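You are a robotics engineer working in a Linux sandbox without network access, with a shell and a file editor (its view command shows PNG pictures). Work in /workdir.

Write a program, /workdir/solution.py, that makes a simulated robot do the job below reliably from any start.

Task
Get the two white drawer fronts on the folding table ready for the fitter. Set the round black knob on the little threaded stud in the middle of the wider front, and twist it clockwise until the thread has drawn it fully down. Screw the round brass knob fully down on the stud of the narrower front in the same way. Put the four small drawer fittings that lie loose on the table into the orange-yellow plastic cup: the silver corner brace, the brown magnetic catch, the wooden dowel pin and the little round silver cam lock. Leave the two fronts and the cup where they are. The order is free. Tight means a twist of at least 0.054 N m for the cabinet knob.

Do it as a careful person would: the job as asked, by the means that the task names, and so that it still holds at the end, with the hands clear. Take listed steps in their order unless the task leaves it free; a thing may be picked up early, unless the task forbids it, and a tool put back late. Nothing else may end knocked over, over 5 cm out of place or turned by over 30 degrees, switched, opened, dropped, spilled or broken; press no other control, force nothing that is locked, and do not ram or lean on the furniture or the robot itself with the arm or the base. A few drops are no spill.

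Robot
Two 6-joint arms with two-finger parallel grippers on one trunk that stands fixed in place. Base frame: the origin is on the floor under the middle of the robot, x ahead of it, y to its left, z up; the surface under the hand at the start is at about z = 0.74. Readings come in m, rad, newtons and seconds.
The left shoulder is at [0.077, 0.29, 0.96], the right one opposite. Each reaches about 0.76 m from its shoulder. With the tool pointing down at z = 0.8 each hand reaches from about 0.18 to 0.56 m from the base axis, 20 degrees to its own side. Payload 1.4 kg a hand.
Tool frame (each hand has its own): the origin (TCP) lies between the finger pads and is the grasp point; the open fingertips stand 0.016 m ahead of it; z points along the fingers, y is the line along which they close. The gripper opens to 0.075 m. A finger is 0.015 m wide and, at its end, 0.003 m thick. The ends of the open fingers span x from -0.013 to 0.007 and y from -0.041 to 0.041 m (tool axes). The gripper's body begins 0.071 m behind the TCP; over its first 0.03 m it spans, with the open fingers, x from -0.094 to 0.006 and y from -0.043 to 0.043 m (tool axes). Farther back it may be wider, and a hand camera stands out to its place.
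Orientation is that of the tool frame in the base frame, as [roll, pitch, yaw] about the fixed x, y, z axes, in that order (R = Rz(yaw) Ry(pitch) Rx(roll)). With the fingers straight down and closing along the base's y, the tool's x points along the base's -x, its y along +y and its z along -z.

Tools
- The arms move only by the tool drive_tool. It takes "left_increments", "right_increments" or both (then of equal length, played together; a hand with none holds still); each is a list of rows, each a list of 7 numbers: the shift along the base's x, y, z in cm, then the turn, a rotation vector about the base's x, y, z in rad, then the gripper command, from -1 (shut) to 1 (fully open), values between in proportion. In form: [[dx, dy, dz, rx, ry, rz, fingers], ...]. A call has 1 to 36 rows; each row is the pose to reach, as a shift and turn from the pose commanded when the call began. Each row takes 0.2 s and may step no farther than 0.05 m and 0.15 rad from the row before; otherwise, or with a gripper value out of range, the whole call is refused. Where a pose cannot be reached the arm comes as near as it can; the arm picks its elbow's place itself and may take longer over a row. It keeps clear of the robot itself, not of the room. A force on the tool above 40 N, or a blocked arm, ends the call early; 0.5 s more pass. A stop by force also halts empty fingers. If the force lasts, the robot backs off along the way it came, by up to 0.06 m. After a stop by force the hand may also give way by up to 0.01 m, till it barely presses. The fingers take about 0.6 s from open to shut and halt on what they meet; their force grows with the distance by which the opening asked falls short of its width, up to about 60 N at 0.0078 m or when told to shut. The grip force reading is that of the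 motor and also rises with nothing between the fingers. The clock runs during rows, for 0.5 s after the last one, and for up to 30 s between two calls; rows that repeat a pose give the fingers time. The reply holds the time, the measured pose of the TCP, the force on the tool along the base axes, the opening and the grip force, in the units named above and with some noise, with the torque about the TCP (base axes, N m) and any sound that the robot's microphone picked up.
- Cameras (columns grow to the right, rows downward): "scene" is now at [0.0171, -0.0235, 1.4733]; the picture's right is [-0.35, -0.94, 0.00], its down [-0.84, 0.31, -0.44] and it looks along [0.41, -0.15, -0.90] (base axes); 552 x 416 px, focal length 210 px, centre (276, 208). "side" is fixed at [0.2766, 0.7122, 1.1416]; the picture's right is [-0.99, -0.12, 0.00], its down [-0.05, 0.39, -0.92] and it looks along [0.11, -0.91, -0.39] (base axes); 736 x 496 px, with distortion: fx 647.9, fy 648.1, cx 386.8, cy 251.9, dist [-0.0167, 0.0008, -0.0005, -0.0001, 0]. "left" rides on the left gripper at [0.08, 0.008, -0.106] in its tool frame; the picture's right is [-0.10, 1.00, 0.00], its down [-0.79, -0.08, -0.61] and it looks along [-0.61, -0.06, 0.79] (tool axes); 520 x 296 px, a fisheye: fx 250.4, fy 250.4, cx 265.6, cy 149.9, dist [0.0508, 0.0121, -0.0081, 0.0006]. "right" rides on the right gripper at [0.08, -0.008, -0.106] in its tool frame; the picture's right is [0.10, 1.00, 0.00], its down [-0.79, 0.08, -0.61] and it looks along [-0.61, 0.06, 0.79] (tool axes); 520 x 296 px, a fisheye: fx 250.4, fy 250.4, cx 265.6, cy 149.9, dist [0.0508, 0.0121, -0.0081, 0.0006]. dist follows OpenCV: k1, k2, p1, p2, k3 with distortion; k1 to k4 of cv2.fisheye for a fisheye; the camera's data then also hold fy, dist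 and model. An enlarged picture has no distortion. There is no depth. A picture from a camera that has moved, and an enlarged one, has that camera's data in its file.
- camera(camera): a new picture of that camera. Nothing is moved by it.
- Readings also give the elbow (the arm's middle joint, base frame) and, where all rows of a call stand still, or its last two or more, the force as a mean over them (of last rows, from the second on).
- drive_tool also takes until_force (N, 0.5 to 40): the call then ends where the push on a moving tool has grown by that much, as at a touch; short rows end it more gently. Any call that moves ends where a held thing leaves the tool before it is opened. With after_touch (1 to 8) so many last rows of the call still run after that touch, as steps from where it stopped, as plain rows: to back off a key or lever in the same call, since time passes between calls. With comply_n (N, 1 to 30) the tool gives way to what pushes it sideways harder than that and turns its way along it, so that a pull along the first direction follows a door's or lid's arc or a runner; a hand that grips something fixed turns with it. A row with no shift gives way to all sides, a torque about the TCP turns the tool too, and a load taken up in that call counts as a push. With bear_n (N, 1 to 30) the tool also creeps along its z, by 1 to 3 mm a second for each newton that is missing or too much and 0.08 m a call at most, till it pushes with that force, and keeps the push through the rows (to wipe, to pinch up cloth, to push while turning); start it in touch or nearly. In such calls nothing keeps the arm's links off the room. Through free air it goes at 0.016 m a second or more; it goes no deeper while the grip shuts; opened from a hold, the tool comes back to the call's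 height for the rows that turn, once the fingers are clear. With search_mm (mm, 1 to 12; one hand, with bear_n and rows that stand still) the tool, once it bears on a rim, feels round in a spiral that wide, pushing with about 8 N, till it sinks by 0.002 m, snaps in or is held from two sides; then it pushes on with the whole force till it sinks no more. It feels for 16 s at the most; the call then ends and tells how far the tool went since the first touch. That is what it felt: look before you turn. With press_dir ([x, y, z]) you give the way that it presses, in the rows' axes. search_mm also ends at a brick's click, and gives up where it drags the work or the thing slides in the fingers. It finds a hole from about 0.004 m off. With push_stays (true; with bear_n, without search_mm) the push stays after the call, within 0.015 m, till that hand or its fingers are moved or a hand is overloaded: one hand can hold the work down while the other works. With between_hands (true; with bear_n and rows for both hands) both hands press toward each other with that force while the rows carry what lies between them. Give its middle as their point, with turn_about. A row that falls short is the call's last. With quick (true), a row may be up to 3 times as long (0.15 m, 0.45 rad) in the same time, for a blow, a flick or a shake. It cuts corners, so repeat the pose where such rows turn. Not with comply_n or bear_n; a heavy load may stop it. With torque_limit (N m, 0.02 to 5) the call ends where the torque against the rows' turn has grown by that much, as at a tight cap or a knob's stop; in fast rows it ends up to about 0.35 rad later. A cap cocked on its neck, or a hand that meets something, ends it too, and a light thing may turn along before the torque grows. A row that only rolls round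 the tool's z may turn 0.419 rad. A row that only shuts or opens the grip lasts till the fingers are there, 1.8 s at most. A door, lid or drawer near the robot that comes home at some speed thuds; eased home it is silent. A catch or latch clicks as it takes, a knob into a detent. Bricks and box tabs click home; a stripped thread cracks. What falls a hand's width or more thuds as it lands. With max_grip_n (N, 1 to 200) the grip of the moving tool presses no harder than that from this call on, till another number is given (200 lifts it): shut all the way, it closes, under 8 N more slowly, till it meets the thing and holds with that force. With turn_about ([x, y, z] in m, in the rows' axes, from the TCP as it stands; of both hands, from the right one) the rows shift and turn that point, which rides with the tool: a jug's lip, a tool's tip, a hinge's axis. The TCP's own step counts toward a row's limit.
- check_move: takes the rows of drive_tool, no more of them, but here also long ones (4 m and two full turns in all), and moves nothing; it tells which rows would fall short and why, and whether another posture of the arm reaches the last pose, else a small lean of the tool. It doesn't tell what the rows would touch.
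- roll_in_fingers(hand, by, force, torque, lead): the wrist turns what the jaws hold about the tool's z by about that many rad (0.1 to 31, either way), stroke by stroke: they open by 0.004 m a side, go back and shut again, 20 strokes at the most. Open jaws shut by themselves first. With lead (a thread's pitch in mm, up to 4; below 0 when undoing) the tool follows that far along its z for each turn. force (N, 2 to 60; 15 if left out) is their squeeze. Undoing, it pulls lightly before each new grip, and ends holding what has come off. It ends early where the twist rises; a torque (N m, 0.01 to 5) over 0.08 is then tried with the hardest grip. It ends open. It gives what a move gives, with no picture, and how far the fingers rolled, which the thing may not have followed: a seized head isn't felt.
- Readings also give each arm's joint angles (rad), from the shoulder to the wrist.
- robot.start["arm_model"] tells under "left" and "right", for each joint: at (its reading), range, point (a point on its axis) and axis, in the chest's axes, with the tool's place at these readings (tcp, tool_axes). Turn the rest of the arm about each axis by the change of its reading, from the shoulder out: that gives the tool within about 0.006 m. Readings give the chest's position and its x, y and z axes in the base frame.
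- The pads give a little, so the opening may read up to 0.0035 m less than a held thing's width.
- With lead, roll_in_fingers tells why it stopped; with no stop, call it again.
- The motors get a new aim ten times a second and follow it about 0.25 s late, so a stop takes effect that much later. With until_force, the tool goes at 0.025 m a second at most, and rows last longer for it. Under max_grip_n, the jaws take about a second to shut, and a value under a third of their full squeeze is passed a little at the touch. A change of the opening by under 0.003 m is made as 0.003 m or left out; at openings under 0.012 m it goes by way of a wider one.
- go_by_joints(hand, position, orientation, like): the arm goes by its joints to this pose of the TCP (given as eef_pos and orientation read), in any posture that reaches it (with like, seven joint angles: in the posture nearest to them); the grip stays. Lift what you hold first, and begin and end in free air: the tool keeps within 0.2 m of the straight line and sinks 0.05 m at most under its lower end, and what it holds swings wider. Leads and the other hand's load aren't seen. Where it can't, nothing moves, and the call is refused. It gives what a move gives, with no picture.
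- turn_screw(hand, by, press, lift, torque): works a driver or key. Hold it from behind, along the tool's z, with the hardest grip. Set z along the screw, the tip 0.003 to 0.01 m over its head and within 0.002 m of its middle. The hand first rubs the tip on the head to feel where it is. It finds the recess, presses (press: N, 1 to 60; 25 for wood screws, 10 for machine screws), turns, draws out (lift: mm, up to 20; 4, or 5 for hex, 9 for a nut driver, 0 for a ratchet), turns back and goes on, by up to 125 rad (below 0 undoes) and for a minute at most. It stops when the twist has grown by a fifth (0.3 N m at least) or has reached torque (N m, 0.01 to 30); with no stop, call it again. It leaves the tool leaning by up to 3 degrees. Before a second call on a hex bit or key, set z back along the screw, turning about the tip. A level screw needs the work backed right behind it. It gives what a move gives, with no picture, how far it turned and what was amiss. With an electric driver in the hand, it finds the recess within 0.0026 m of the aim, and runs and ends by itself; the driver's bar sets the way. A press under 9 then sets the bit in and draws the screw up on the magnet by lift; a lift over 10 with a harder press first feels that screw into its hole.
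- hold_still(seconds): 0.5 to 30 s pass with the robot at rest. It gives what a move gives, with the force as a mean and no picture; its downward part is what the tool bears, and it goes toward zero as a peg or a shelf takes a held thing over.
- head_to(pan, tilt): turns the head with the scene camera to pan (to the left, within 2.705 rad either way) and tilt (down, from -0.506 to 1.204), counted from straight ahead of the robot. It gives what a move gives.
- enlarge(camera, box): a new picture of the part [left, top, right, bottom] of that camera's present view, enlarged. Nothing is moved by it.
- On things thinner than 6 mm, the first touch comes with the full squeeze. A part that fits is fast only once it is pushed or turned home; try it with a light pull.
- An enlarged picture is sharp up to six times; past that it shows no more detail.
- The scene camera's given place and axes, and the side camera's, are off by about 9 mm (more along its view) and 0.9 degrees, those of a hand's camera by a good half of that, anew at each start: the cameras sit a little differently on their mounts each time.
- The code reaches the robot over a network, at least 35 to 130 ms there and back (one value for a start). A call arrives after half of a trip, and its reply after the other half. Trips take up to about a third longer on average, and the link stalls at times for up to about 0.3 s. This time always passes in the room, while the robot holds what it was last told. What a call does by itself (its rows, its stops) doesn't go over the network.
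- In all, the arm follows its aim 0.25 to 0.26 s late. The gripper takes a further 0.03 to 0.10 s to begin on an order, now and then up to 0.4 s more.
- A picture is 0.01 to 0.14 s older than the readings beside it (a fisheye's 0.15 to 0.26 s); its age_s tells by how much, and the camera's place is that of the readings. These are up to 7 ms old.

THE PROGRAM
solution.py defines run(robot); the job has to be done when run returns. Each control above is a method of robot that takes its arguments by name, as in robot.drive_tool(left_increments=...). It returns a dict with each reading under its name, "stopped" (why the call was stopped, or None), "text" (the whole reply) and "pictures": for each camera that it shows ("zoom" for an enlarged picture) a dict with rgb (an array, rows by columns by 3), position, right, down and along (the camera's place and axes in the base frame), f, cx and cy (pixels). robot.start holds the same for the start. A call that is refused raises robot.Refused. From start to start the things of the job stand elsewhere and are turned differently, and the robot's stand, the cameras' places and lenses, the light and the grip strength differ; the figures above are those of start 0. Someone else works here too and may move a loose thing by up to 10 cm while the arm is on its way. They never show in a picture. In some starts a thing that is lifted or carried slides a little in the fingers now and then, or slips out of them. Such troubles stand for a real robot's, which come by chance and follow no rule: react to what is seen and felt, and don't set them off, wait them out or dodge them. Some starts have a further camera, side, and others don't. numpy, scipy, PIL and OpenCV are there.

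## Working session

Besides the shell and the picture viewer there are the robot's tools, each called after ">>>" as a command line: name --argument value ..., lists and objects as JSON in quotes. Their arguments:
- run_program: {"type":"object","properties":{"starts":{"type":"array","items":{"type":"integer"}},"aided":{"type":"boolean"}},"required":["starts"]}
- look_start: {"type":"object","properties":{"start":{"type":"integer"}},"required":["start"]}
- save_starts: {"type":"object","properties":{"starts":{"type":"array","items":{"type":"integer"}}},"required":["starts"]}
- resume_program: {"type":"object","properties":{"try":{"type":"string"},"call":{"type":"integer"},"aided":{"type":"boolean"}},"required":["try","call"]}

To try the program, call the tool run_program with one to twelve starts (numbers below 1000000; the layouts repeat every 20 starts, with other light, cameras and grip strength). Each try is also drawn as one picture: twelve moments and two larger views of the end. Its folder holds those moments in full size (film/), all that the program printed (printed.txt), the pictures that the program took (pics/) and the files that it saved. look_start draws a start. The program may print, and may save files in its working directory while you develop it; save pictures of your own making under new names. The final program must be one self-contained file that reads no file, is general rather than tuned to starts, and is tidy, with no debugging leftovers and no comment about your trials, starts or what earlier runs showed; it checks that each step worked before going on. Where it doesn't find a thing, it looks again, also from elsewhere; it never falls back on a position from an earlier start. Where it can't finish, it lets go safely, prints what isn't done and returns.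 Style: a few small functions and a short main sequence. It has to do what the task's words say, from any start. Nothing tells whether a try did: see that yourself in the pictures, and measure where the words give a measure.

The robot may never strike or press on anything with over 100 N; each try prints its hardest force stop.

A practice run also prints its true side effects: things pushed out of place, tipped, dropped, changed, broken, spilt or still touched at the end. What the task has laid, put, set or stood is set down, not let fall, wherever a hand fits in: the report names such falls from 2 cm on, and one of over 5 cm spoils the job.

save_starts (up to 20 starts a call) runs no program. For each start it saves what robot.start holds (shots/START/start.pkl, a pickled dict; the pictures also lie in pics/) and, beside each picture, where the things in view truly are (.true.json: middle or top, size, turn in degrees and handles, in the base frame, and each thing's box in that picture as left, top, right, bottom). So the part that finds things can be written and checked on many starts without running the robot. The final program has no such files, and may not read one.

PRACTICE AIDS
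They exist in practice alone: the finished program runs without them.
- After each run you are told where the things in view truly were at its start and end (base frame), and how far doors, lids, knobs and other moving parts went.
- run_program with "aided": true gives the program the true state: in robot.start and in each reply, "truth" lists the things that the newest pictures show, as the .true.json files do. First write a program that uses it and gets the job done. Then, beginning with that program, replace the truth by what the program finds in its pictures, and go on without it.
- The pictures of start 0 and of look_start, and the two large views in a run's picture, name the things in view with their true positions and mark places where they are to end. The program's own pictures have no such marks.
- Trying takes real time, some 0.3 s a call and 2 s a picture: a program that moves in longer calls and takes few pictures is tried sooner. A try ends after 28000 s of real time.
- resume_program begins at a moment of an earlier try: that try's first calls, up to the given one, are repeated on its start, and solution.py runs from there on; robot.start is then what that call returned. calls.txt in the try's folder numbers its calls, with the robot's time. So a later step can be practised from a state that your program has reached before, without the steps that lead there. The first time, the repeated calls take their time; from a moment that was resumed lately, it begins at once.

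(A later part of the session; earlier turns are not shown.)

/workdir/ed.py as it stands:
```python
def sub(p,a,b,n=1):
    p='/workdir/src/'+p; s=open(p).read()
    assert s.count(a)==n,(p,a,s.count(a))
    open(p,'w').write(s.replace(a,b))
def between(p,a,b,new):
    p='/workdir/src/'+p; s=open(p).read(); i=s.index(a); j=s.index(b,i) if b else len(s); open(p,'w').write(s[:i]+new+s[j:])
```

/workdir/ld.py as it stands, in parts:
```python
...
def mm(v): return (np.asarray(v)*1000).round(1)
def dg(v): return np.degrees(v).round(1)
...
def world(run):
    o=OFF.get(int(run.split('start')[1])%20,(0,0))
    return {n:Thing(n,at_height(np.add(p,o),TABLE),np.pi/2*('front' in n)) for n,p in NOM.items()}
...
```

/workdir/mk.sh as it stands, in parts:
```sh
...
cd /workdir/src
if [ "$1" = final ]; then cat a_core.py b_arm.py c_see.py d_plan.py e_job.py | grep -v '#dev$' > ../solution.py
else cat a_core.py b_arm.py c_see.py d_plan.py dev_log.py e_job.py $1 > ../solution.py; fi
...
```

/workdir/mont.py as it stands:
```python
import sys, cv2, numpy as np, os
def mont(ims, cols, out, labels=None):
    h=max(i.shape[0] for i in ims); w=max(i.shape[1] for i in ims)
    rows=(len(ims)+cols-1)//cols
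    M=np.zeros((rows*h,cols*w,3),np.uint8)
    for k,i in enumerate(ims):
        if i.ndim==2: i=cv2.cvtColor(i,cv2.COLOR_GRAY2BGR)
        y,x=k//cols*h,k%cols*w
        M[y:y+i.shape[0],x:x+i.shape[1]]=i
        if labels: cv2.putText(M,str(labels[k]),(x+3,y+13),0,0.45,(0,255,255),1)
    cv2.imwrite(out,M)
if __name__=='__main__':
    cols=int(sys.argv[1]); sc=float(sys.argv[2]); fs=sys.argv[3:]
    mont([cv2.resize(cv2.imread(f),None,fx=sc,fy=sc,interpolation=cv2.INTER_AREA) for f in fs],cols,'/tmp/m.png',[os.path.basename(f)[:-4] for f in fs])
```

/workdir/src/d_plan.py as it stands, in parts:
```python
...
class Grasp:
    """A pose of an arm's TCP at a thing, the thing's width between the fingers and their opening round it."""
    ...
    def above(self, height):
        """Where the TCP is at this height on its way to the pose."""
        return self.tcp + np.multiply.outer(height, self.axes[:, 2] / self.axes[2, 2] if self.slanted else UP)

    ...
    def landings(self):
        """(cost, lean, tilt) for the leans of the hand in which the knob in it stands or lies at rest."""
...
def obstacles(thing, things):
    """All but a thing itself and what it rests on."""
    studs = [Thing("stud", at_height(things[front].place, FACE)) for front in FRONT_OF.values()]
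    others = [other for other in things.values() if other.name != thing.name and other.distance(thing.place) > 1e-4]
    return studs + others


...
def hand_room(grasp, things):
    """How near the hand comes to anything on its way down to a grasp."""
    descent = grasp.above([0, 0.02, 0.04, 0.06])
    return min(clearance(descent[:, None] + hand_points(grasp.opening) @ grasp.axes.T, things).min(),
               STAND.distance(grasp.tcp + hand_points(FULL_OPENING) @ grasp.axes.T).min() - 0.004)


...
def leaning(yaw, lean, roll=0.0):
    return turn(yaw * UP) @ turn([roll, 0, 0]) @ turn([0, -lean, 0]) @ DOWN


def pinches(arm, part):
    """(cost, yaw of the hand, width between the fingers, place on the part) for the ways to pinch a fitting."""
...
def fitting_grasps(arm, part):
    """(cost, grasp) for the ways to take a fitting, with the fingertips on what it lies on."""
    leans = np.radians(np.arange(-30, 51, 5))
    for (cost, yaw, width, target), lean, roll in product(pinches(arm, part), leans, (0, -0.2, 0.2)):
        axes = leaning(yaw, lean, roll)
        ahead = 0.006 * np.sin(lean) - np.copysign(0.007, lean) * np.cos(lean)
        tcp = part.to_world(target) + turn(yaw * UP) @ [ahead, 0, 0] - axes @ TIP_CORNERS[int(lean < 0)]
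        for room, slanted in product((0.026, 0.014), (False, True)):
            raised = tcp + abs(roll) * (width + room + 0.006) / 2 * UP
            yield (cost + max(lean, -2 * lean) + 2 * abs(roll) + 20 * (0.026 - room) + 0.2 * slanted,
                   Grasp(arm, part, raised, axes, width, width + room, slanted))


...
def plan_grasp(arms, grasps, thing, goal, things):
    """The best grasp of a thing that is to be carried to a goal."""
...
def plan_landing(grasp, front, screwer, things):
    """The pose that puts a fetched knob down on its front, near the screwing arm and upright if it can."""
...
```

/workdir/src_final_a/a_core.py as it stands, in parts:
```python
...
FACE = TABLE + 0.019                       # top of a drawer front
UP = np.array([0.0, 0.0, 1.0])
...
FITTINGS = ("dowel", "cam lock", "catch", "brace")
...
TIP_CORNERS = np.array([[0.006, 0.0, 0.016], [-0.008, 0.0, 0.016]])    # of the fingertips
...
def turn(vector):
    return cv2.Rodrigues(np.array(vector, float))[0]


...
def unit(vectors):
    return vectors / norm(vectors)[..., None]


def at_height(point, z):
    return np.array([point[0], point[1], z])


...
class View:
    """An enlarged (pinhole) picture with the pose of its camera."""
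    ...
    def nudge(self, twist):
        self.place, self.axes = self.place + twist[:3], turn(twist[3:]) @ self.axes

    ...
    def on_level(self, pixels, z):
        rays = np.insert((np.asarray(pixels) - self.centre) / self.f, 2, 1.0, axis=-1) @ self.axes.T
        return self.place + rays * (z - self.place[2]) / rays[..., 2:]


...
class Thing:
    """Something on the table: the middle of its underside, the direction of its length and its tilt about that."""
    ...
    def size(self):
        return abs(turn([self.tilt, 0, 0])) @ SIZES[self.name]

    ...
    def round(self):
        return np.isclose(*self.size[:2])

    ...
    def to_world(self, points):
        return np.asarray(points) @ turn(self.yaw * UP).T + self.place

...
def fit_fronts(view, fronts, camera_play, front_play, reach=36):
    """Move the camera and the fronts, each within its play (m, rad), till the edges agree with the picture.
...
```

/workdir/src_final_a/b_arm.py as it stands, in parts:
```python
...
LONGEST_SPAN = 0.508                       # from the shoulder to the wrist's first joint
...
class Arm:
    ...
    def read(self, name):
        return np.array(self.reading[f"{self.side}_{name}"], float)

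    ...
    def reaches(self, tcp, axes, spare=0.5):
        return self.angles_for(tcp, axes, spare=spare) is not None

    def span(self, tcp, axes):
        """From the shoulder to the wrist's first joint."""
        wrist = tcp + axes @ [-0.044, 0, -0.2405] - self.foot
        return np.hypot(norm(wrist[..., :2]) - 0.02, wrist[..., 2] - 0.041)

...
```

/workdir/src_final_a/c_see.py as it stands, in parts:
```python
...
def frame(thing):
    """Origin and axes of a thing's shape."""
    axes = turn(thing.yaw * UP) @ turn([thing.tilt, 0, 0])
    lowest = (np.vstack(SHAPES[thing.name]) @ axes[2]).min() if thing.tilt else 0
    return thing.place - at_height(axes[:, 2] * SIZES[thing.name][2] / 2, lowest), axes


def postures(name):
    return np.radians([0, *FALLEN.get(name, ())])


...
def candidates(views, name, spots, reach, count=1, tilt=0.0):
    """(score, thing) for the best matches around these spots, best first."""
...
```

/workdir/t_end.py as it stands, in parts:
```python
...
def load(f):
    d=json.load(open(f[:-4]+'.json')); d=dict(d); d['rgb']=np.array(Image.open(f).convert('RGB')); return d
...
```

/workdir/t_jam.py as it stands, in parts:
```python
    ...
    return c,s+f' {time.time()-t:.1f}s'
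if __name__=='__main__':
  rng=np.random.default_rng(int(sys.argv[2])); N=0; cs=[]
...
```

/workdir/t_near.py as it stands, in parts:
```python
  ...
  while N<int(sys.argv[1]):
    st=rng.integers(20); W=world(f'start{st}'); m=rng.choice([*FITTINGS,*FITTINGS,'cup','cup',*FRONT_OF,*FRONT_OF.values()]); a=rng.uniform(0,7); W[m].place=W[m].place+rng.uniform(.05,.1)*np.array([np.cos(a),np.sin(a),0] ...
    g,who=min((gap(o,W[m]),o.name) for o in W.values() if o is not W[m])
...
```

```bash
cd /workdir && cat > t_wide.py <<'EOF'
from t_near import *
cases=[(11,'dowel',.680,.102),(12,'catch',.6686,-.023),(13,'catch',.6374,-.1203),(11,'dowel',.6582,.0991),(12,'dowel',.6855,.0942),(11,'catch',.7156,-.0203),(4,'dowel',.6522,-.0542),(14,'dowel',.631,-.0461),(13,'dowel',.6239,.004),(4,'dowel',.637,-.0434)]
for st,n,x,y in cases:
    W=world(f'start{st}'); W[n].place[:2]=x,y; part=W[n]; obs=obstacles(part,W); res=[]
    for arm in arms:
      for skew,roll,lean,station,room in product(np.linspace(-.75,.75,7),(0,-.2,.2,-.35,.35),np.radians(np.arange(10,56,5)),(-.014,-.018,0,0.014),(0.014,)):
        yaw=skew; width=part.size[1]
        axes=leaning(yaw,lean,roll)
        ahead = 0.006 * np.sin(lean) - np.copysign(0.007, lean) * np.cos(lean)
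        tcp = part.to_world((station,0,0)) + turn(yaw * UP) @ [ahead, 0, 0] - axes @ TIP_CORNERS[0]+abs(roll) * (width + room + 0.006) / 2 * UP
        g=Grasp(arm,part,tcp,axes,width,width+room,True)
        tc=g.above([0,.08])+0.008*unit(at_height(tcp-arm.foot,0))
        if arm.span(tc,axes).max()>LONGEST_SPAN+.005: continue
        res.append((hand_room(g,obs),arm.side,skew,roll,round(np.degrees(lean)),station,g,tc))
    res.sort(key=lambda r:-r[0]); print(st,n,x,y)
    for smax,rmax,stmin in ((.26,.21,-.015),(.51,.21,-.015),(.26,.36,-.015),(.51,.36,-.015),(.76,.21,-.015),(.51,.21,-.02),(.76,.36,-.02)):
        for r in res:
            if abs(r[2])<smax and abs(r[3])<rmax and r[5]>stmin and all(r[6].arm.reaches(t,r[6].axes) for t in r[7]):
                print('   ',smax,rmax,stmin,'->',round(r[0]*1000,1),*r[1:6]); break
EOF
timeout 550 python3 t_wide.py
```

```text
11 dowel 0.68 0.102
    0.26 0.21 -0.015 -> -3.1 left -0.25 -0.2 45 0
    0.51 0.21 -0.015 -> -0.7 left -0.5 -0.2 45 0
    0.26 0.36 -0.015 -> 3.8 left -0.25 -0.35 40 0
    0.51 0.36 -0.015 -> 3.8 left -0.25 -0.35 40 0
    0.76 0.21 -0.015 -> -0.7 left -0.5 -0.2 45 0
    0.51 0.21 -0.02 -> -0.7 left -0.5 -0.2 45 0
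    0.76 0.36 -0.02 -> 3.8 left -0.25 -0.35 40 0
12 catch 0.6686 -0.023
    0.26 0.21 -0.015 -> -2.5 right 0.25 0.2 45 -0.014
    0.51 0.21 -0.015 -> -2.5 right 0.25 0.2 45 -0.014
    0.26 0.36 -0.015 -> 1.8 right 0.25 0.35 40 -0.014
    0.51 0.36 -0.015 -> 1.8 right 0.25 0.35 40 -0.014
    0.76 0.21 -0.015 -> -2.5 right 0.25 0.2 45 -0.014
    0.51 0.21 -0.02 -> -2.5 right 0.25 0.2 45 -0.014
    0.76 0.36 -0.02 -> 2.4 right 0.25 0.35 40 -0.018
13 catch 0.6374 -0.1203
    0.26 0.21 -0.015 -> -7.7 right 0.25 0.2 45 -0.014
    0.51 0.21 -0.015 -> -1.3 right 0.5 0.2 40 0.014
    0.26 0.36 -0.015 -> 0.0 right 0.25 0.35 35 0.014
    0.51 0.36 -0.015 -> 7.0 right 0.5 0.35 40 0.014
    0.76 0.21 -0.015 -> 1.2 right 0.75 0.2 45 0.014
    0.51 0.21 -0.02 -> -1.3 right 0.5 0.2 40 0.014
    0.76 0.36 -0.02 -> 7.0 right 0.5 0.35 40 0.014
11 dowel 0.6582 0.0991
    0.26 0.21 -0.015 -> -3.5 left -0.25 -0.2 45 -0.014
    0.51 0.21 -0.015 -> -3.1 left -0.5 -0.2 45 -0.014
    0.26 0.36 -0.015 -> 2.9 left 0.0 -0.35 40 -0.014
    0.51 0.36 -0.015 -> 2.9 left 0.0 -0.35 40 -0.014
    0.76 0.21 -0.015 -> -0.7 left -0.75 -0.2 45 -0.014
    0.51 0.21 -0.02 -> -3.1 left -0.5 -0.2 40 -0.018
    0.76 0.36 -0.02 -> 3.9 left 0.0 -0.35 40 -0.018
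12 dowel 0.6855 0.0942
    0.26 0.21 -0.015 -> -10.1 left -0.25 -0.2 45 -0.014
    0.51 0.21 -0.015 -> -9.3 left -0.5 -0.2 50 0.014
    0.26 0.36 -0.015 -> -3.0 left -0.25 -0.35 40 -0.014
    0.51 0.36 -0.015 -> -1.6 left -0.5 -0.35 45 -0.014
    0.76 0.21 -0.015 -> -8.1 left -0.75 0 55 0.014
    0.51 0.21 -0.02 -> -9.3 left -0.5 -0.2 50 0.014
    0.76 0.36 -0.02 -> -1.6 left -0.5 -0.35 45 -0.014
11 catch 0.7156 -0.0203
    0.26 0.21 -0.015 -> -27.1 right 0.25 0 55 -0.014
    0.51 0.21 -0.015 -> -27.1 right 0.25 0 55 -0.014
    0.26 0.36 -0.015 -> -15.5 right 0.0 0.35 50 -0.014
    0.51 0.36 -0.015 -> -15.5 right 0.0 0.35 50 -0.014
    0.76 0.21 -0.015 -> -27.1 right 0.25 0 55 -0.014
    0.51 0.21 -0.02 -> -27.1 right 0.25 0 55 -0.014
    0.76 0.36 -0.02 -> -15.5 right 0.0 0.35 50 -0.014
4 dowel 0.6522 -0.0542
    0.26 0.21 -0.015 -> -14.1 left -0.25 -0.2 50 -0.014
    0.51 0.21 -0.015 -> -9.5 left -0.5 0 55 0.014
    0.26 0.36 -0.015 -> -1.6 left -0.25 -0.35 45 -0.014
    0.51 0.36 -0.015 -> -1.6 left -0.25 -0.35 45 -0.014
    0.76 0.21 -0.015 -> -8.1 left -0.75 0 55 0
    0.51 0.21 -0.02 -> -9.3 left -0.25 -0.2 45 -0.018
    0.76 0.36 -0.02 -> -1.6 left -0.25 -0.35 45 -0.014
14 dowel 0.631 -0.0461
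    0.26 0.21 -0.015 -> -2.0 left -0.25 -0.2 40 -0.014
    0.51 0.21 -0.015 -> 0.6 left -0.5 -0.2 45 0
    0.26 0.36 -0.015 -> 5.6 left -0.25 -0.35 40 0
    0.51 0.36 -0.015 -> 5.6 left -0.25 -0.35 40 0
    0.76 0.21 -0.015 -> 0.6 left -0.5 -0.2 45 0
    0.51 0.21 -0.02 -> 0.6 left -0.5 -0.2 45 0
    0.76 0.36 -0.02 -> 5.6 left -0.25 -0.35 40 0
13 dowel 0.6239 0.004
    0.26 0.21 -0.015 -> -1.9 left -0.25 -0.2 40 0
    0.51 0.21 -0.015 -> 2.7 left -0.5 -0.2 40 0.014
    0.26 0.36 -0.015 -> 5.8 left -0.25 -0.35 40 0.014
    0.51 0.36 -0.015 -> 7.0 left -0.5 -0.35 40 0
    0.76 0.21 -0.015 -> 2.7 left -0.5 -0.2 40 0.014
    0.51 0.21 -0.02 -> 2.7 left -0.5 -0.2 40 0.014
    0.76 0.36 -0.02 -> 7.0 left -0.5 -0.35 40 0
4 dowel 0.637 -0.0434
    0.26 0.21 -0.015 -> 0.6 left -0.25 -0.2 40 -0.014
    0.51 0.21 -0.015 -> 0.6 left -0.25 -0.2 40 -0.014
    0.26 0.36 -0.015 -> 6.4 left -0.25 -0.35 40 -0.014
    0.51 0.36 -0.015 -> 6.4 left -0.25 -0.35 40 -0.014
    0.76 0.21 -0.015 -> 0.6 left -0.25 -0.2 40 -0.014
    0.51 0.21 -0.02 -> 0.8 left -0.25 -0.2 40 -0.018
    0.76 0.36 -0.02 -> 6.4 left -0.25 -0.35 40 -0.014
```

```bash
cd /workdir && python3 - <<'EOF'
from ed import *
sub('d_plan.py','product(pinches(arm, part), leans, (0, -0.2, 0.2))','product(pinches(arm, part), leans, (0, -0.2, 0.2, -0.35, 0.35))')
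EOF
(timeout 570 python3 t_jam.py 100 1 > /tmp/j1.txt 2>&1 &
sed 's/^if __name__/def _ab(self,h): h=np.asarray(h); return self.tcp+np.multiply.outer(h,UP)+self.slanted*np.multiply.outer(np.maximum(h-0.02,0),at_height(self.axes[:,2]\/self.axes[2,2],0))\nGrasp.above=_ab\nif __name__/' t_jam.py > t_jam2.py; timeout 570 python3 t_jam2.py 100 1 > /tmp/j2.txt 2>&1; wait); cat /tmp/j1.txt /tmp/j2.txt
```

```text
451 dowel      left  z [ 32.  -23.7] y [ 0.23  0.91 -0.34] at [3.3 0.5] open 24 clr 3.8 cup 1.4s
12 catch [668.6 -23. ] gap 1 | catch      right z [32.5 22.9] y [-0.21  0.92  0.34] at [-10.7  -0.5] open 30 clr 1.3 cup 1.2s
12 dowel [685.5  94.2] gap -3 | dowel      left  z [ 34.3 -25.6] y [ 0.29  0.89 -0.34] at [3.8 0.5] open 24 clr -1.9 cup 1.6s
2 dowel [547.9  46.3] gap -4 | dowel      left  z [ -3.4 -40.4] y [ 1.   -0.08  0.  ] at [ 0.  -3.5] open 66 clr 3.7 cup 5.9s
11 catch [715.6 -20.3] gap 8 | catch there is no clear way to it 0.5s
15 catch [594.  -74.7] gap 2 | catch      right z [32.4 17.1] y [-0.03  0.94  0.34] at [ 2.6 -1.2] open 30 clr 3.8 cup 3.4s
18 dowel [588.4  46.9] gap -4 | dowel      left  z [  5.5 -43.5] y [0.99 0.13 0.  ] at [-0. -4.] open 66 clr 3.2 cup 4.9s
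4 dowel [652.2 -54.2] gap -0 | dowel there is no clear way to it 2.2s
[(-100, 2), (-2, 2), (0, 3), (2, 4), (4, 7), (6, 21)] 100
451 dowel      left  z [ 32.  -23.7] y [ 0.23  0.91 -0.34] at [3.3 0.5] open 24 clr 2.9 cup 1.6s
12 catch [668.6 -23. ] gap 1 | catch      right z [33.2 15.3] y [0.02 0.94 0.34] at [-11.4  -1.2] open 30 clr -1.7 cup 1.4s
11 dowel [658.2  99.1] gap -0 | dowel      left  z [ 38.3 -10.9] y [-0.1   0.93 -0.34] at [-11.3   2. ] open 24 clr 2.1 cup 2.6s
10 dowel [536.9  -6.6] gap -3 | dowel      left  z [ -2.8 -41.2] y [ 0.97  0.13 -0.2 ] at [ 0.8 -3.5] open 66 clr 3.7 cup 8.6s
12 dowel [685.5  94.2] gap -3 | dowel      left  z [ 34.3 -25.6] y [ 0.29  0.89 -0.34] at [3.8 0.5] open 24 clr -2.8 cup 1.7s
2 dowel [547.9  46.3] gap -4 | dowel      left  z [ -3.7 -43.7] y [ 1.   -0.08  0.  ] at [ 0. -4.] open 66 clr 1.9 cam lock 8.1s
13 catch [ 591.1 -120.6] gap -0 | catch      right z [ 2.8 40.4] y [-1.    0.07  0.  ] at [0.  3.5] open 58 clr 3.5 brace 5.6s
11 catch [715.6 -20.3] gap 8 | catch there is no clear way to it 0.5s
14 cup [593.4 -46.5] gap -2 | dowel      left  z [ 10.7 -19.6] y [-0.98  0.   -0.2 ] at [-0.5 -3. ] open 66 clr 2.3 cup 6.3s
18 dowel [588.4  46.9] gap -4 | dowel      left  z [  5.5 -43.5] y [0.99 0.13 0.  ] at [-0. -4.] open 66 clr -2.0 cup 5.5s
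4 dowel [652.2 -54.2] gap -0 | dowel there is no clear way to it 2.2s
[(-100, 2), (-2, 3), (0, 5), (2, 6), (4, 10), (6, 28)] 100
```

```bash
cd /workdir && ls src && for f in src/x_*.py; do echo "== $f"; cat $f | head -30; done 2>/dev/null; sed -n 55,95p src/e_job.py; sed -n 378,400p src/e_job.py
```

```text
a_core.py
b_arm.py
c_see.py
d_plan.py
dev_data.py
dev_drop.py
dev_drop2.py
dev_ends.py
dev_knob.py
dev_knob2.py
dev_log.py
dev_near.py
dev_settle.py
dev_skew.py
e_job.py
== src/x_*.py

def let_go(arm, room):
    arm.load = None
    arm.grip(min(arm.read("width") + room, FULL_OPENING))


def pick_low(grasp):
    """Take a thing with the fingertips on what it lies on."""
    arm = grasp.arm
    arm.grip(grasp.opening)
    for height, go in ((HOVER, arm.travel), (0.03, arm.move)):
        go(grasp.tcp + height * UP, grasp.axes)
        view = arm.look(LOOK_BOX)
        keep(grasp.thing.name, view, arm.robot)  #dev
        grasp.adjust_to(spot(view, grasp.thing))
    arm.settle(grasp.tcp + 0.016 * UP, grasp.axes, within=0.0015)
    height = touch_down(arm, grasp.tcp, grasp.axes, 0.016)
    if height > 0.014:
        raise Trouble("the fingertips do not get down beside it")
    sight = grasp.thing.middle - view.place
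    grasp.adjust_to(replace(grasp.thing, place=grasp.thing.place + sight * height / sight[2]))
    log('  touch', mm(height), 'lean', dg(np.arccos(-grasp.axes[2, 2])), 'off', mm(grasp.tcp - arm.pose()[0]))  #dev
    if norm(grasp.tcp - arm.pose()[0]) > 0.0035:
        arm.move(grasp.tcp + 0.008 * UP, grasp.axes)
        touch_down(arm, grasp.tcp, grasp.axes, 0.008)
    close_on(grasp)


def set_down(grasp):
    """Put what the hand holds down at a pose, and let it go."""
    arm = grasp.arm
    arm.rise()
    arm.travel(grasp.tcp + HOVER * UP, grasp.axes)
    arm.move(grasp.tcp + 0.025 * UP, grasp.axes)
    touch_down(arm, grasp.tcp, grasp.axes, 0.016)
    let_go(arm, 0.016)
    arm.move(grasp.tcp + 0.04 * UP, grasp.axes)
    arm.rise()


def lower(arm, z):
            self.missed = [other for other in self.missed if other.name != name]
        return resting(view, seen, self.fronts)

    def take(self, thing, arms, grasps, goal):
        """Pick a thing up, with the arm and the grasp that best take it to a goal. Gives the grasp."""
        grasp = plan_grasp(arms, grasps, thing, goal.place, self.things)
        if not grasp.arm.calibrated:
            self.ready(grasp.arm)
            return self.take(thing, arms, grasps, goal)
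        log('  grasp', grasp.arm.side, mm(grasp.tcp), 'z', dg(grasp.axes[:2, 2]), 'y', dg(grasp.axes[:, 1]), mm(grasp.opening), 'tilt', dg(thing.tilt))  #dev
        self.ready(grasp.arm)
        self.missed.append(thing)
        (pick_knob if grasps is screwing_grasps else pick_low)(grasp)
        self.lifted.append(self.missed.pop())
        grasp.arm.load = grasp
        grasp.arm.rise()
        check_held(grasp)
        return grasp

    def doubt(self, thing):
        """What tells against a match: it was tried in vain, or it was there before the real thing was moved."""
        def here(others):
            return [other for other in others if other.name == thing.name and norm(other.place - thing.place) < 0.03]
```

```bash
cd /workdir && python3 - <<'EOF'
import glob,json,os
fs=sorted(glob.glob('runs/028_start430/pics/*_zoom.json'), key=lambda f:int(f.split('/')[-1].split('_')[0]))
out=[]
for f in fs:
    j=json.load(open(f))
    if round(j['f']) in (499,754): out.append(f[:-5]+'.png')
print([o.split('/')[-1][:3] for o in out])
os.system('python3 mont.py 8 0.3 '+' '.join(out[9:9+48]))
EOF
grep -n head_to runs/028_start430/calls.txt
```

```text
['043', '046', '090', '093', '130', '135', '138', '201', '204', '236', '239', '276', '279', '286', '321', '325', '328', '349', '353', '356', '379', '383', '386', '406', '410', '413', '433', '437', '440', '460', '465', '468', '518', '521', '526', '537', '541', '554', '570', '587', '618', '642', '646', '650', '669', '673', '676', '696', '700', '703', '723', '727', '730', '749', '754', '757', '796', '800', '803', '823', '828', '831', '838', '849', '855', '868', '884', '898', '929']
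3:3 9.4 s head_to
80:80 152.9 s head_to
256:256 463.1 s head_to
443:443 821.8 s head_to
713:713 1338.5 s head_to
873:873 1650.6 s head_to
```

View /tmp/m.png

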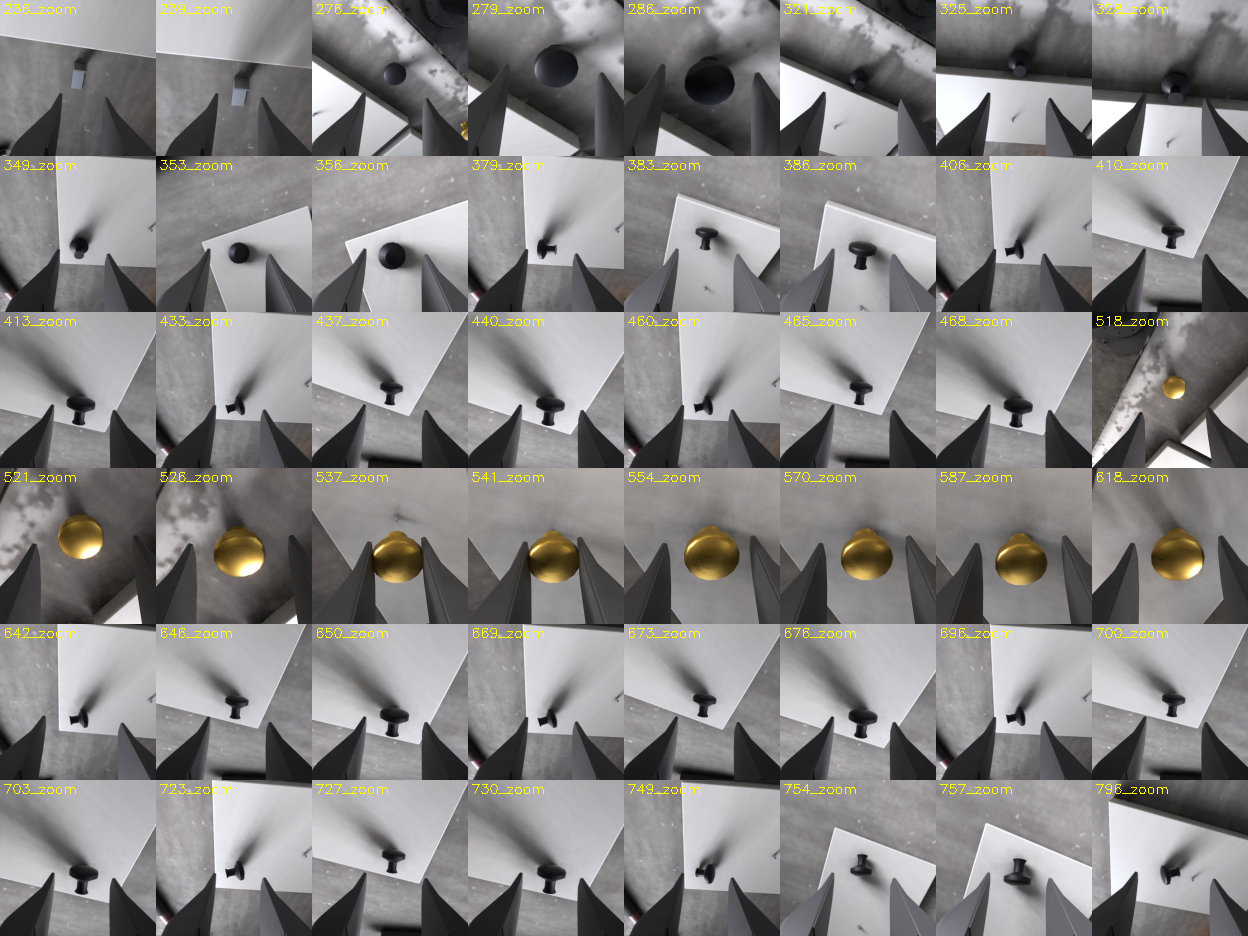

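```bash
cd /workdir && cat > t_430.py <<'EOF'
from t_near import *
import json
from PIL import Image
def view(k):
    f=f'runs/028_start430/pics/{k}_zoom'; d=json.load(open(f+'.json')); d['rgb']=np.array(Image.open(f+'.png').convert('RGB')); return View(d)
W=world('start10')
for k in FITTINGS: del W[k]
for k,kk in (('349','356'),('379','386'),('406','413'),('433','440'),('642','650'),('723','730'),('749','757')):
    v=view(k); tw,_,fr=fit_fronts(v,[W['wide front']],(0.03,0.08),(1e-4,1e-4)); v.nudge(tw)
    p=Thing('black knob',np.array([.365,-.315,FACE]))
    found=[pair for t in postures('black knob') for pair in candidates([v],'black knob',[p.place],0.04,1,t)]
    found.sort(key=lambda p:-p[0]); print(k,[(round(s,2),mm(t.place).round(),dg(t.yaw),dg(t.tilt)) for s,t in found[:2]])
    knob=found[0][1]; W['black knob']=knob
    g=plan_grasp([arms[1]],fetching_grasps,knob,W['wide front'].place,W)
    up=frame(knob)[1][:,2]
    print('   knob axis',up.round(2),'grasp z',g.axes[:,2].round(2),'x',g.axes[:,0].round(2),'landings',[(round(c,2),dg(l),dg(t)) for c,l,t in g.landings()])
    l=plan_landing(g,W['wide front'],arms[1],W)
    print('   landing',mm(l.thing.place),dg(l.thing.yaw),dg(l.thing.tilt),'z',l.axes[:,2].round(2),'x',l.axes[:,0].round(2), 'axis',frame(l.thing)[1][:,2].round(2))
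    print('   real camera along',view(kk).axes[:,2].round(2),'planned',(g.axes@[-.61,.06,.79]).round(2))
EOF
timeout 550 python3 t_430.py; sed -n 288,325p runs/028_start430/calls.txt | tr '\n' ';'; sed -n 352,385p runs/028_start430/calls.txt | tr '\n' ';'
```

```text
349 [(0.27, array([ 425., -316.,  759.]), np.float64(179.0), np.float64(68.0)), (0.26, array([ 420., -320.,  759.]), np.float64(130.5), np.float64(102.0))]
   knob axis [0.02 0.93 0.37] grasp z [-0.01 -0.3  -0.96] x [-0.02 -0.96  0.3 ] landings [(np.float64(0.0), np.float64(50.8), np.float64(0.0)), (np.float64(1.78), np.float64(-17.2), np.float64(68.0)), (np.float64(3.44), np.float64(-40.1), np.float64(102.0))]
   landing [ 444.  -316.4  759. ] 87.6 0.0 z [ 0.77 -0.03 -0.63] x [-0.63  0.03 -0.78] axis [0. 0. 1.]
   real camera along [ 0.03  0.19 -0.98] planned [-0.05  0.35 -0.93]
379 [(0.32, array([ 409., -317.,  759.]), np.float64(159.5), np.float64(68.0)), (0.27, array([ 406., -303.,  759.]), np.float64(343.5), np.float64(102.0))]
   knob axis [0.32 0.87 0.37] grasp z [-0.1  -0.28 -0.96] x [-0.33 -0.89  0.3 ] landings [(np.float64(0.0), np.float64(50.8), np.float64(0.0)), (np.float64(1.78), np.float64(-17.2), np.float64(68.0)), (np.float64(3.44), np.float64(-40.1), np.float64(102.0))]
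   landing [ 444.  -316.4  759. ] 87.6 0.0 z [ 0.77 -0.03 -0.63] x [-0.63  0.03 -0.78] axis [0. 0. 1.]
   real camera along [-0.17  0.59 -0.79] planned [ 0.07  0.35 -0.93]
406 [(0.35, array([ 411., -308.,  759.]), np.float64(162.0), np.float64(68.0)), (0.3, array([ 420., -297.,  759.]), np.float64(338.0), np.float64(102.0))]
   knob axis [0.29 0.88 0.37] grasp z [-0.09 -0.28 -0.96] x [-0.3  -0.91  0.3 ] landings [(np.float64(0.0), np.float64(50.8), np.float64(0.0)), (np.float64(1.78), np.float64(-17.2), np.float64(68.0)), (np.float64(3.44), np.float64(-40.1), np.float64(102.0))]
   landing [ 444.  -316.4  759. ] 87.6 0.0 z [ 0.77 -0.03 -0.63] x [-0.63  0.03 -0.78] axis [0. 0. 1.]
   real camera along [ 0.19 -0.58 -0.79] planned [ 0.05  0.35 -0.93]
433 [(0.33, array([ 414., -309.,  759.]), np.float64(164.0), np.float64(68.0)), (0.3, array([ 415., -296.,  759.]), np.float64(335.5), np.float64(102.0))]
   knob axis [0.26 0.89 0.37] grasp z [-0.08 -0.28 -0.96] x [-0.26 -0.92  0.3 ] landings [(np.float64(0.0), np.float64(50.8), np.float64(0.0)), (np.float64(1.78), np.float64(-17.2), np.float64(68.0)), (np.float64(3.44), np.float64(-40.1), np.float64(102.0))]
   landing [ 444.  -316.4  759. ] 87.6 0.0 z [ 0.77 -0.03 -0.63] x [-0.63  0.03 -0.78] axis [0. 0. 1.]
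   real camera along [ 0.25 -0.56 -0.79] planned [ 0.04  0.35 -0.93]
642 [(0.37, array([ 410., -306.,  759.]), np.float64(156.0), np.float64(68.0)), (0.28, array([ 413., -307.,  759.]), np.float64(332.5), np.float64(102.0))]
   knob axis [0.38 0.85 0.37] grasp z [-0.12 -0.27 -0.96] x [-0.39 -0.87  0.3 ] landings [(np.float64(0.0), np.float64(50.8), np.float64(0.0)), (np.float64(1.78), np.float64(-17.2), np.float64(68.0)), (np.float64(3.44), np.float64(-40.1), np.float64(102.0))]
   landing [ 444.  -316.4  759. ] 87.6 0.0 z [ 0.77 -0.03 -0.63] x [-0.63  0.03 -0.78] axis [0. 0. 1.]
   real camera along [ 0.19 -0.59 -0.78] planned [ 0.09  0.34 -0.93]
723 [(0.36, array([ 402., -306.,  759.]), np.float64(154.0), np.float64(68.0)), (0.27, array([ 417., -312.,  759.]), np.float64(346.5), np.float64(102.0))]
   knob axis [0.41 0.83 0.37] grasp z [-0.13 -0.27 -0.96] x [-0.42 -0.86  0.3 ] landings [(np.float64(0.0), np.float64(50.8), np.float64(0.0)), (np.float64(1.78), np.float64(-17.2), np.float64(68.0)), (np.float64(3.44), np.float64(-40.1), np.float64(102.0))]
   landing [ 444.  -316.4  759. ] 87.6 0.0 z [ 0.77 -0.03 -0.63] x [-0.63  0.03 -0.78] axis [0. 0. 1.]
   real camera along [ 0.19 -0.58 -0.79] planned [ 0.1   0.34 -0.93]
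749 [(0.34, array([ 409., -302.,  759.]), np.float64(171.0), np.float64(68.0)), (0.27, array([ 415., -300.,  759.]), np.float64(300.0), np.float64(102.0))]
   knob axis [0.15 0.92 0.37] grasp z [-0.05 -0.29 -0.96] x [-0.15 -0.94  0.3 ] landings [(np.float64(0.0), np.float64(50.8), np.float64(0.0)), (np.float64(1.78), np.float64(-17.2), np.float64(68.0)), (np.float64(3.44), np.float64(-40.1), np.float64(102.0))]
   landing [ 444.  -316.4  759. ] 87.6 0.0 z [ 0.77 -0.03 -0.63] x [-0.63  0.03 -0.78] axis [0. 0. 1.]
   real camera along [-0.13  0.34 -0.93] planned [-0.    0.35 -0.93]
288 538.4 s drive_tool;289 539.5 s hold_still;290 539.5 s enlarge;291 540.9 s drive_tool;292 543.1 s drive_tool;293 545.5 s drive_tool;294 547.0 s drive_tool;295 548.2 s drive_tool;296 550.9 s drive_tool;297 553.1 s drive_tool;298 555.0 s drive_tool;299 556.0 s hold_still;300 556.0 s enlarge;301 560.6 s drive_tool;302 562.4 s drive_tool;303 565.5 s drive_tool;304 566.7 s drive_tool;305 568.0 s drive_tool;306 569.6 s drive_tool;307 571.4 s drive_tool;308 575.1 s drive_tool;309 576.2 s hold_still;310 576.2 s enlarge;311 578.2 s drive_tool;312 582.1 s drive_tool;313 583.2 s hold_still;314 583.2 s enlarge;315 585.0 s drive_tool;316 586.1 s hold_still;317 586.1 s enlarge;318 587.5 s drive_tool;319 589.7 s drive_tool;320 591.9 s drive_tool;321 594.4 s drive_tool;322 595.6 s drive_tool;323 598.1 s drive_tool;324 600.1 s drive_tool;325 603.7 s drive_tool;352 655.7 s drive_tool;353 656.8 s hold_still;354 656.9 s enlarge;355 661.4 s drive_tool;356 663.2 s drive_tool;357 666.1 s drive_tool;358 667.3 s drive_tool;359 668.7 s drive_tool;360 670.2 s drive_tool;361 672.0 s drive_tool;362 675.8 s drive_tool;363 676.8 s hold_still;364 676.9 s enlarge;365 678.8 s drive_tool;366 682.6 s drive_tool;367 683.6 s hold_still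;368 683.7 s enlarge;369 685.3 s drive_tool;370 686.4 s hold_still;371 686.4 s enlarge;372 687.8 s drive_tool;373 690.0 s drive_tool;374 692.4 s drive_tool;375 693.5 s drive_tool;376 696.1 s drive_tool;377 698.0 s drive_tool;378 702.4 s drive_tool;379 703.5 s hold_still;380 703.5 s enlarge;381 708.2 s drive_tool;382 710.0 s drive_tool;383 713.0 s drive_tool;384 714.1 s drive_tool;385 715.5 s drive_tool;
```

```bash
cd /workdir && python3 - <<'EOF'
s=open('t_430.py').read()
s=s.replace("p=Thing('black knob',np.array([.365,-.315,FACE]))","g_=cv2.GaussianBlur(v.rgb.mean(2),(0,0),8); g_[330:]=255; u=np.unravel_index(g_.argmin(),g_.shape)[::-1]; p=Thing('black knob',at_height(v.on_level(np.array(u,float),FACE+.015),FACE))")
open('t_430.py','w').write(s)
EOF
timeout 550 python3 t_430.py | sed 's/np.float64//g'
```

```text
349 [(0.67, array([ 447., -317.,  759.]), (0.0), (180.0)), (0.63, array([ 435., -313.,  759.]), (291.0), (68.0))]
   knob axis [ 0. -0. -1.] grasp z [-0.18 -0.44 -0.88] x [-0.34 -0.81  0.48] landings [((2.67), (49.4), (102.0)), ((4.71), (-28.6), (180.0))]
   landing [ 444.  -316.4  759. ] 10.2 102.0 z [ 0.13 -0.75 -0.65] x [-0.12  0.64 -0.76] axis [ 0.17 -0.96 -0.21]
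   real camera along [ 0.03  0.19 -0.98] planned [ 0.    0.17 -0.99]
379 [(0.65, array([ 442., -314.,  759.]), (11.5), (102.0)), (0.43, array([ 446., -313.,  759.]), (345.0), (68.0))]
   knob axis [ 0.2  -0.96 -0.21] grasp z [ 0.  0. -1.] x [ 0.2  -0.98  0.  ] landings [((1.78), (-34.0), (-68.0)), ((2.67), (0.0), (-102.0))]
   landing [ 444.  -316.4  759. ] -169.8 68.0 z [-0.1   0.55 -0.83] x [-0.15  0.82  0.56] axis [-0.16  0.91  0.37]
   real camera along [-0.17  0.59 -0.79] planned [-0.18  0.59 -0.79]
406 [(0.61, array([ 447., -316.,  759.]), (190.0), (102.0)), (0.34, array([ 422., -312.,  759.]), (159.0), (68.0))]
   knob axis [-0.17  0.96 -0.21] grasp z [ 0.  0. -1.] x [-0.17  0.98  0.  ] landings [((1.78), (-34.0), (-68.0)), ((2.67), (0.0), (-102.0))]
   landing [ 444.  -316.4  759. ] -169.8 68.0 z [-0.1   0.55 -0.83] x [-0.15  0.82  0.56] axis [-0.16  0.91  0.37]
   real camera along [ 0.19 -0.58 -0.79] planned [ 0.17 -0.59 -0.79]
433 [(0.62, array([ 447., -316.,  759.]), (196.5), (102.0)), (0.33, array([ 417., -311.,  759.]), (155.5), (68.0))]
   knob axis [-0.28  0.94 -0.21] grasp z [ 0.  0. -1.] x [-0.28  0.96  0.  ] landings [((1.78), (-34.0), (-68.0)), ((2.67), (0.0), (-102.0))]
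   landing [ 444.  -316.4  759. ] -169.8 68.0 z [-0.1   0.55 -0.83] x [-0.15  0.82  0.56] axis [-0.16  0.91  0.37]
   real camera along [ 0.25 -0.56 -0.79] planned [ 0.23 -0.57 -0.79]
642 [(0.62, array([ 446., -314.,  759.]), (191.0), (102.0)), (0.36, array([ 421., -310.,  759.]), (160.5), (68.0))]
   knob axis [-0.19  0.96 -0.21] grasp z [ 0.  0. -1.] x [-0.19  0.98  0.  ] landings [((1.78), (-34.0), (-68.0)), ((2.67), (0.0), (-102.0))]
   landing [ 444.  -316.4  759. ] -169.8 68.0 z [-0.1   0.55 -0.83] x [-0.15  0.82  0.56] axis [-0.16  0.91  0.37]
   real camera along [ 0.19 -0.59 -0.78] planned [ 0.18 -0.59 -0.79]
723 []Traceback (most recent call last):
  File "/workdir/t_430.py", line 13, in <module>
    knob=found[0][1]; W['black knob']=knob
         ~~~~~^^^
IndexError: list index out of range
```

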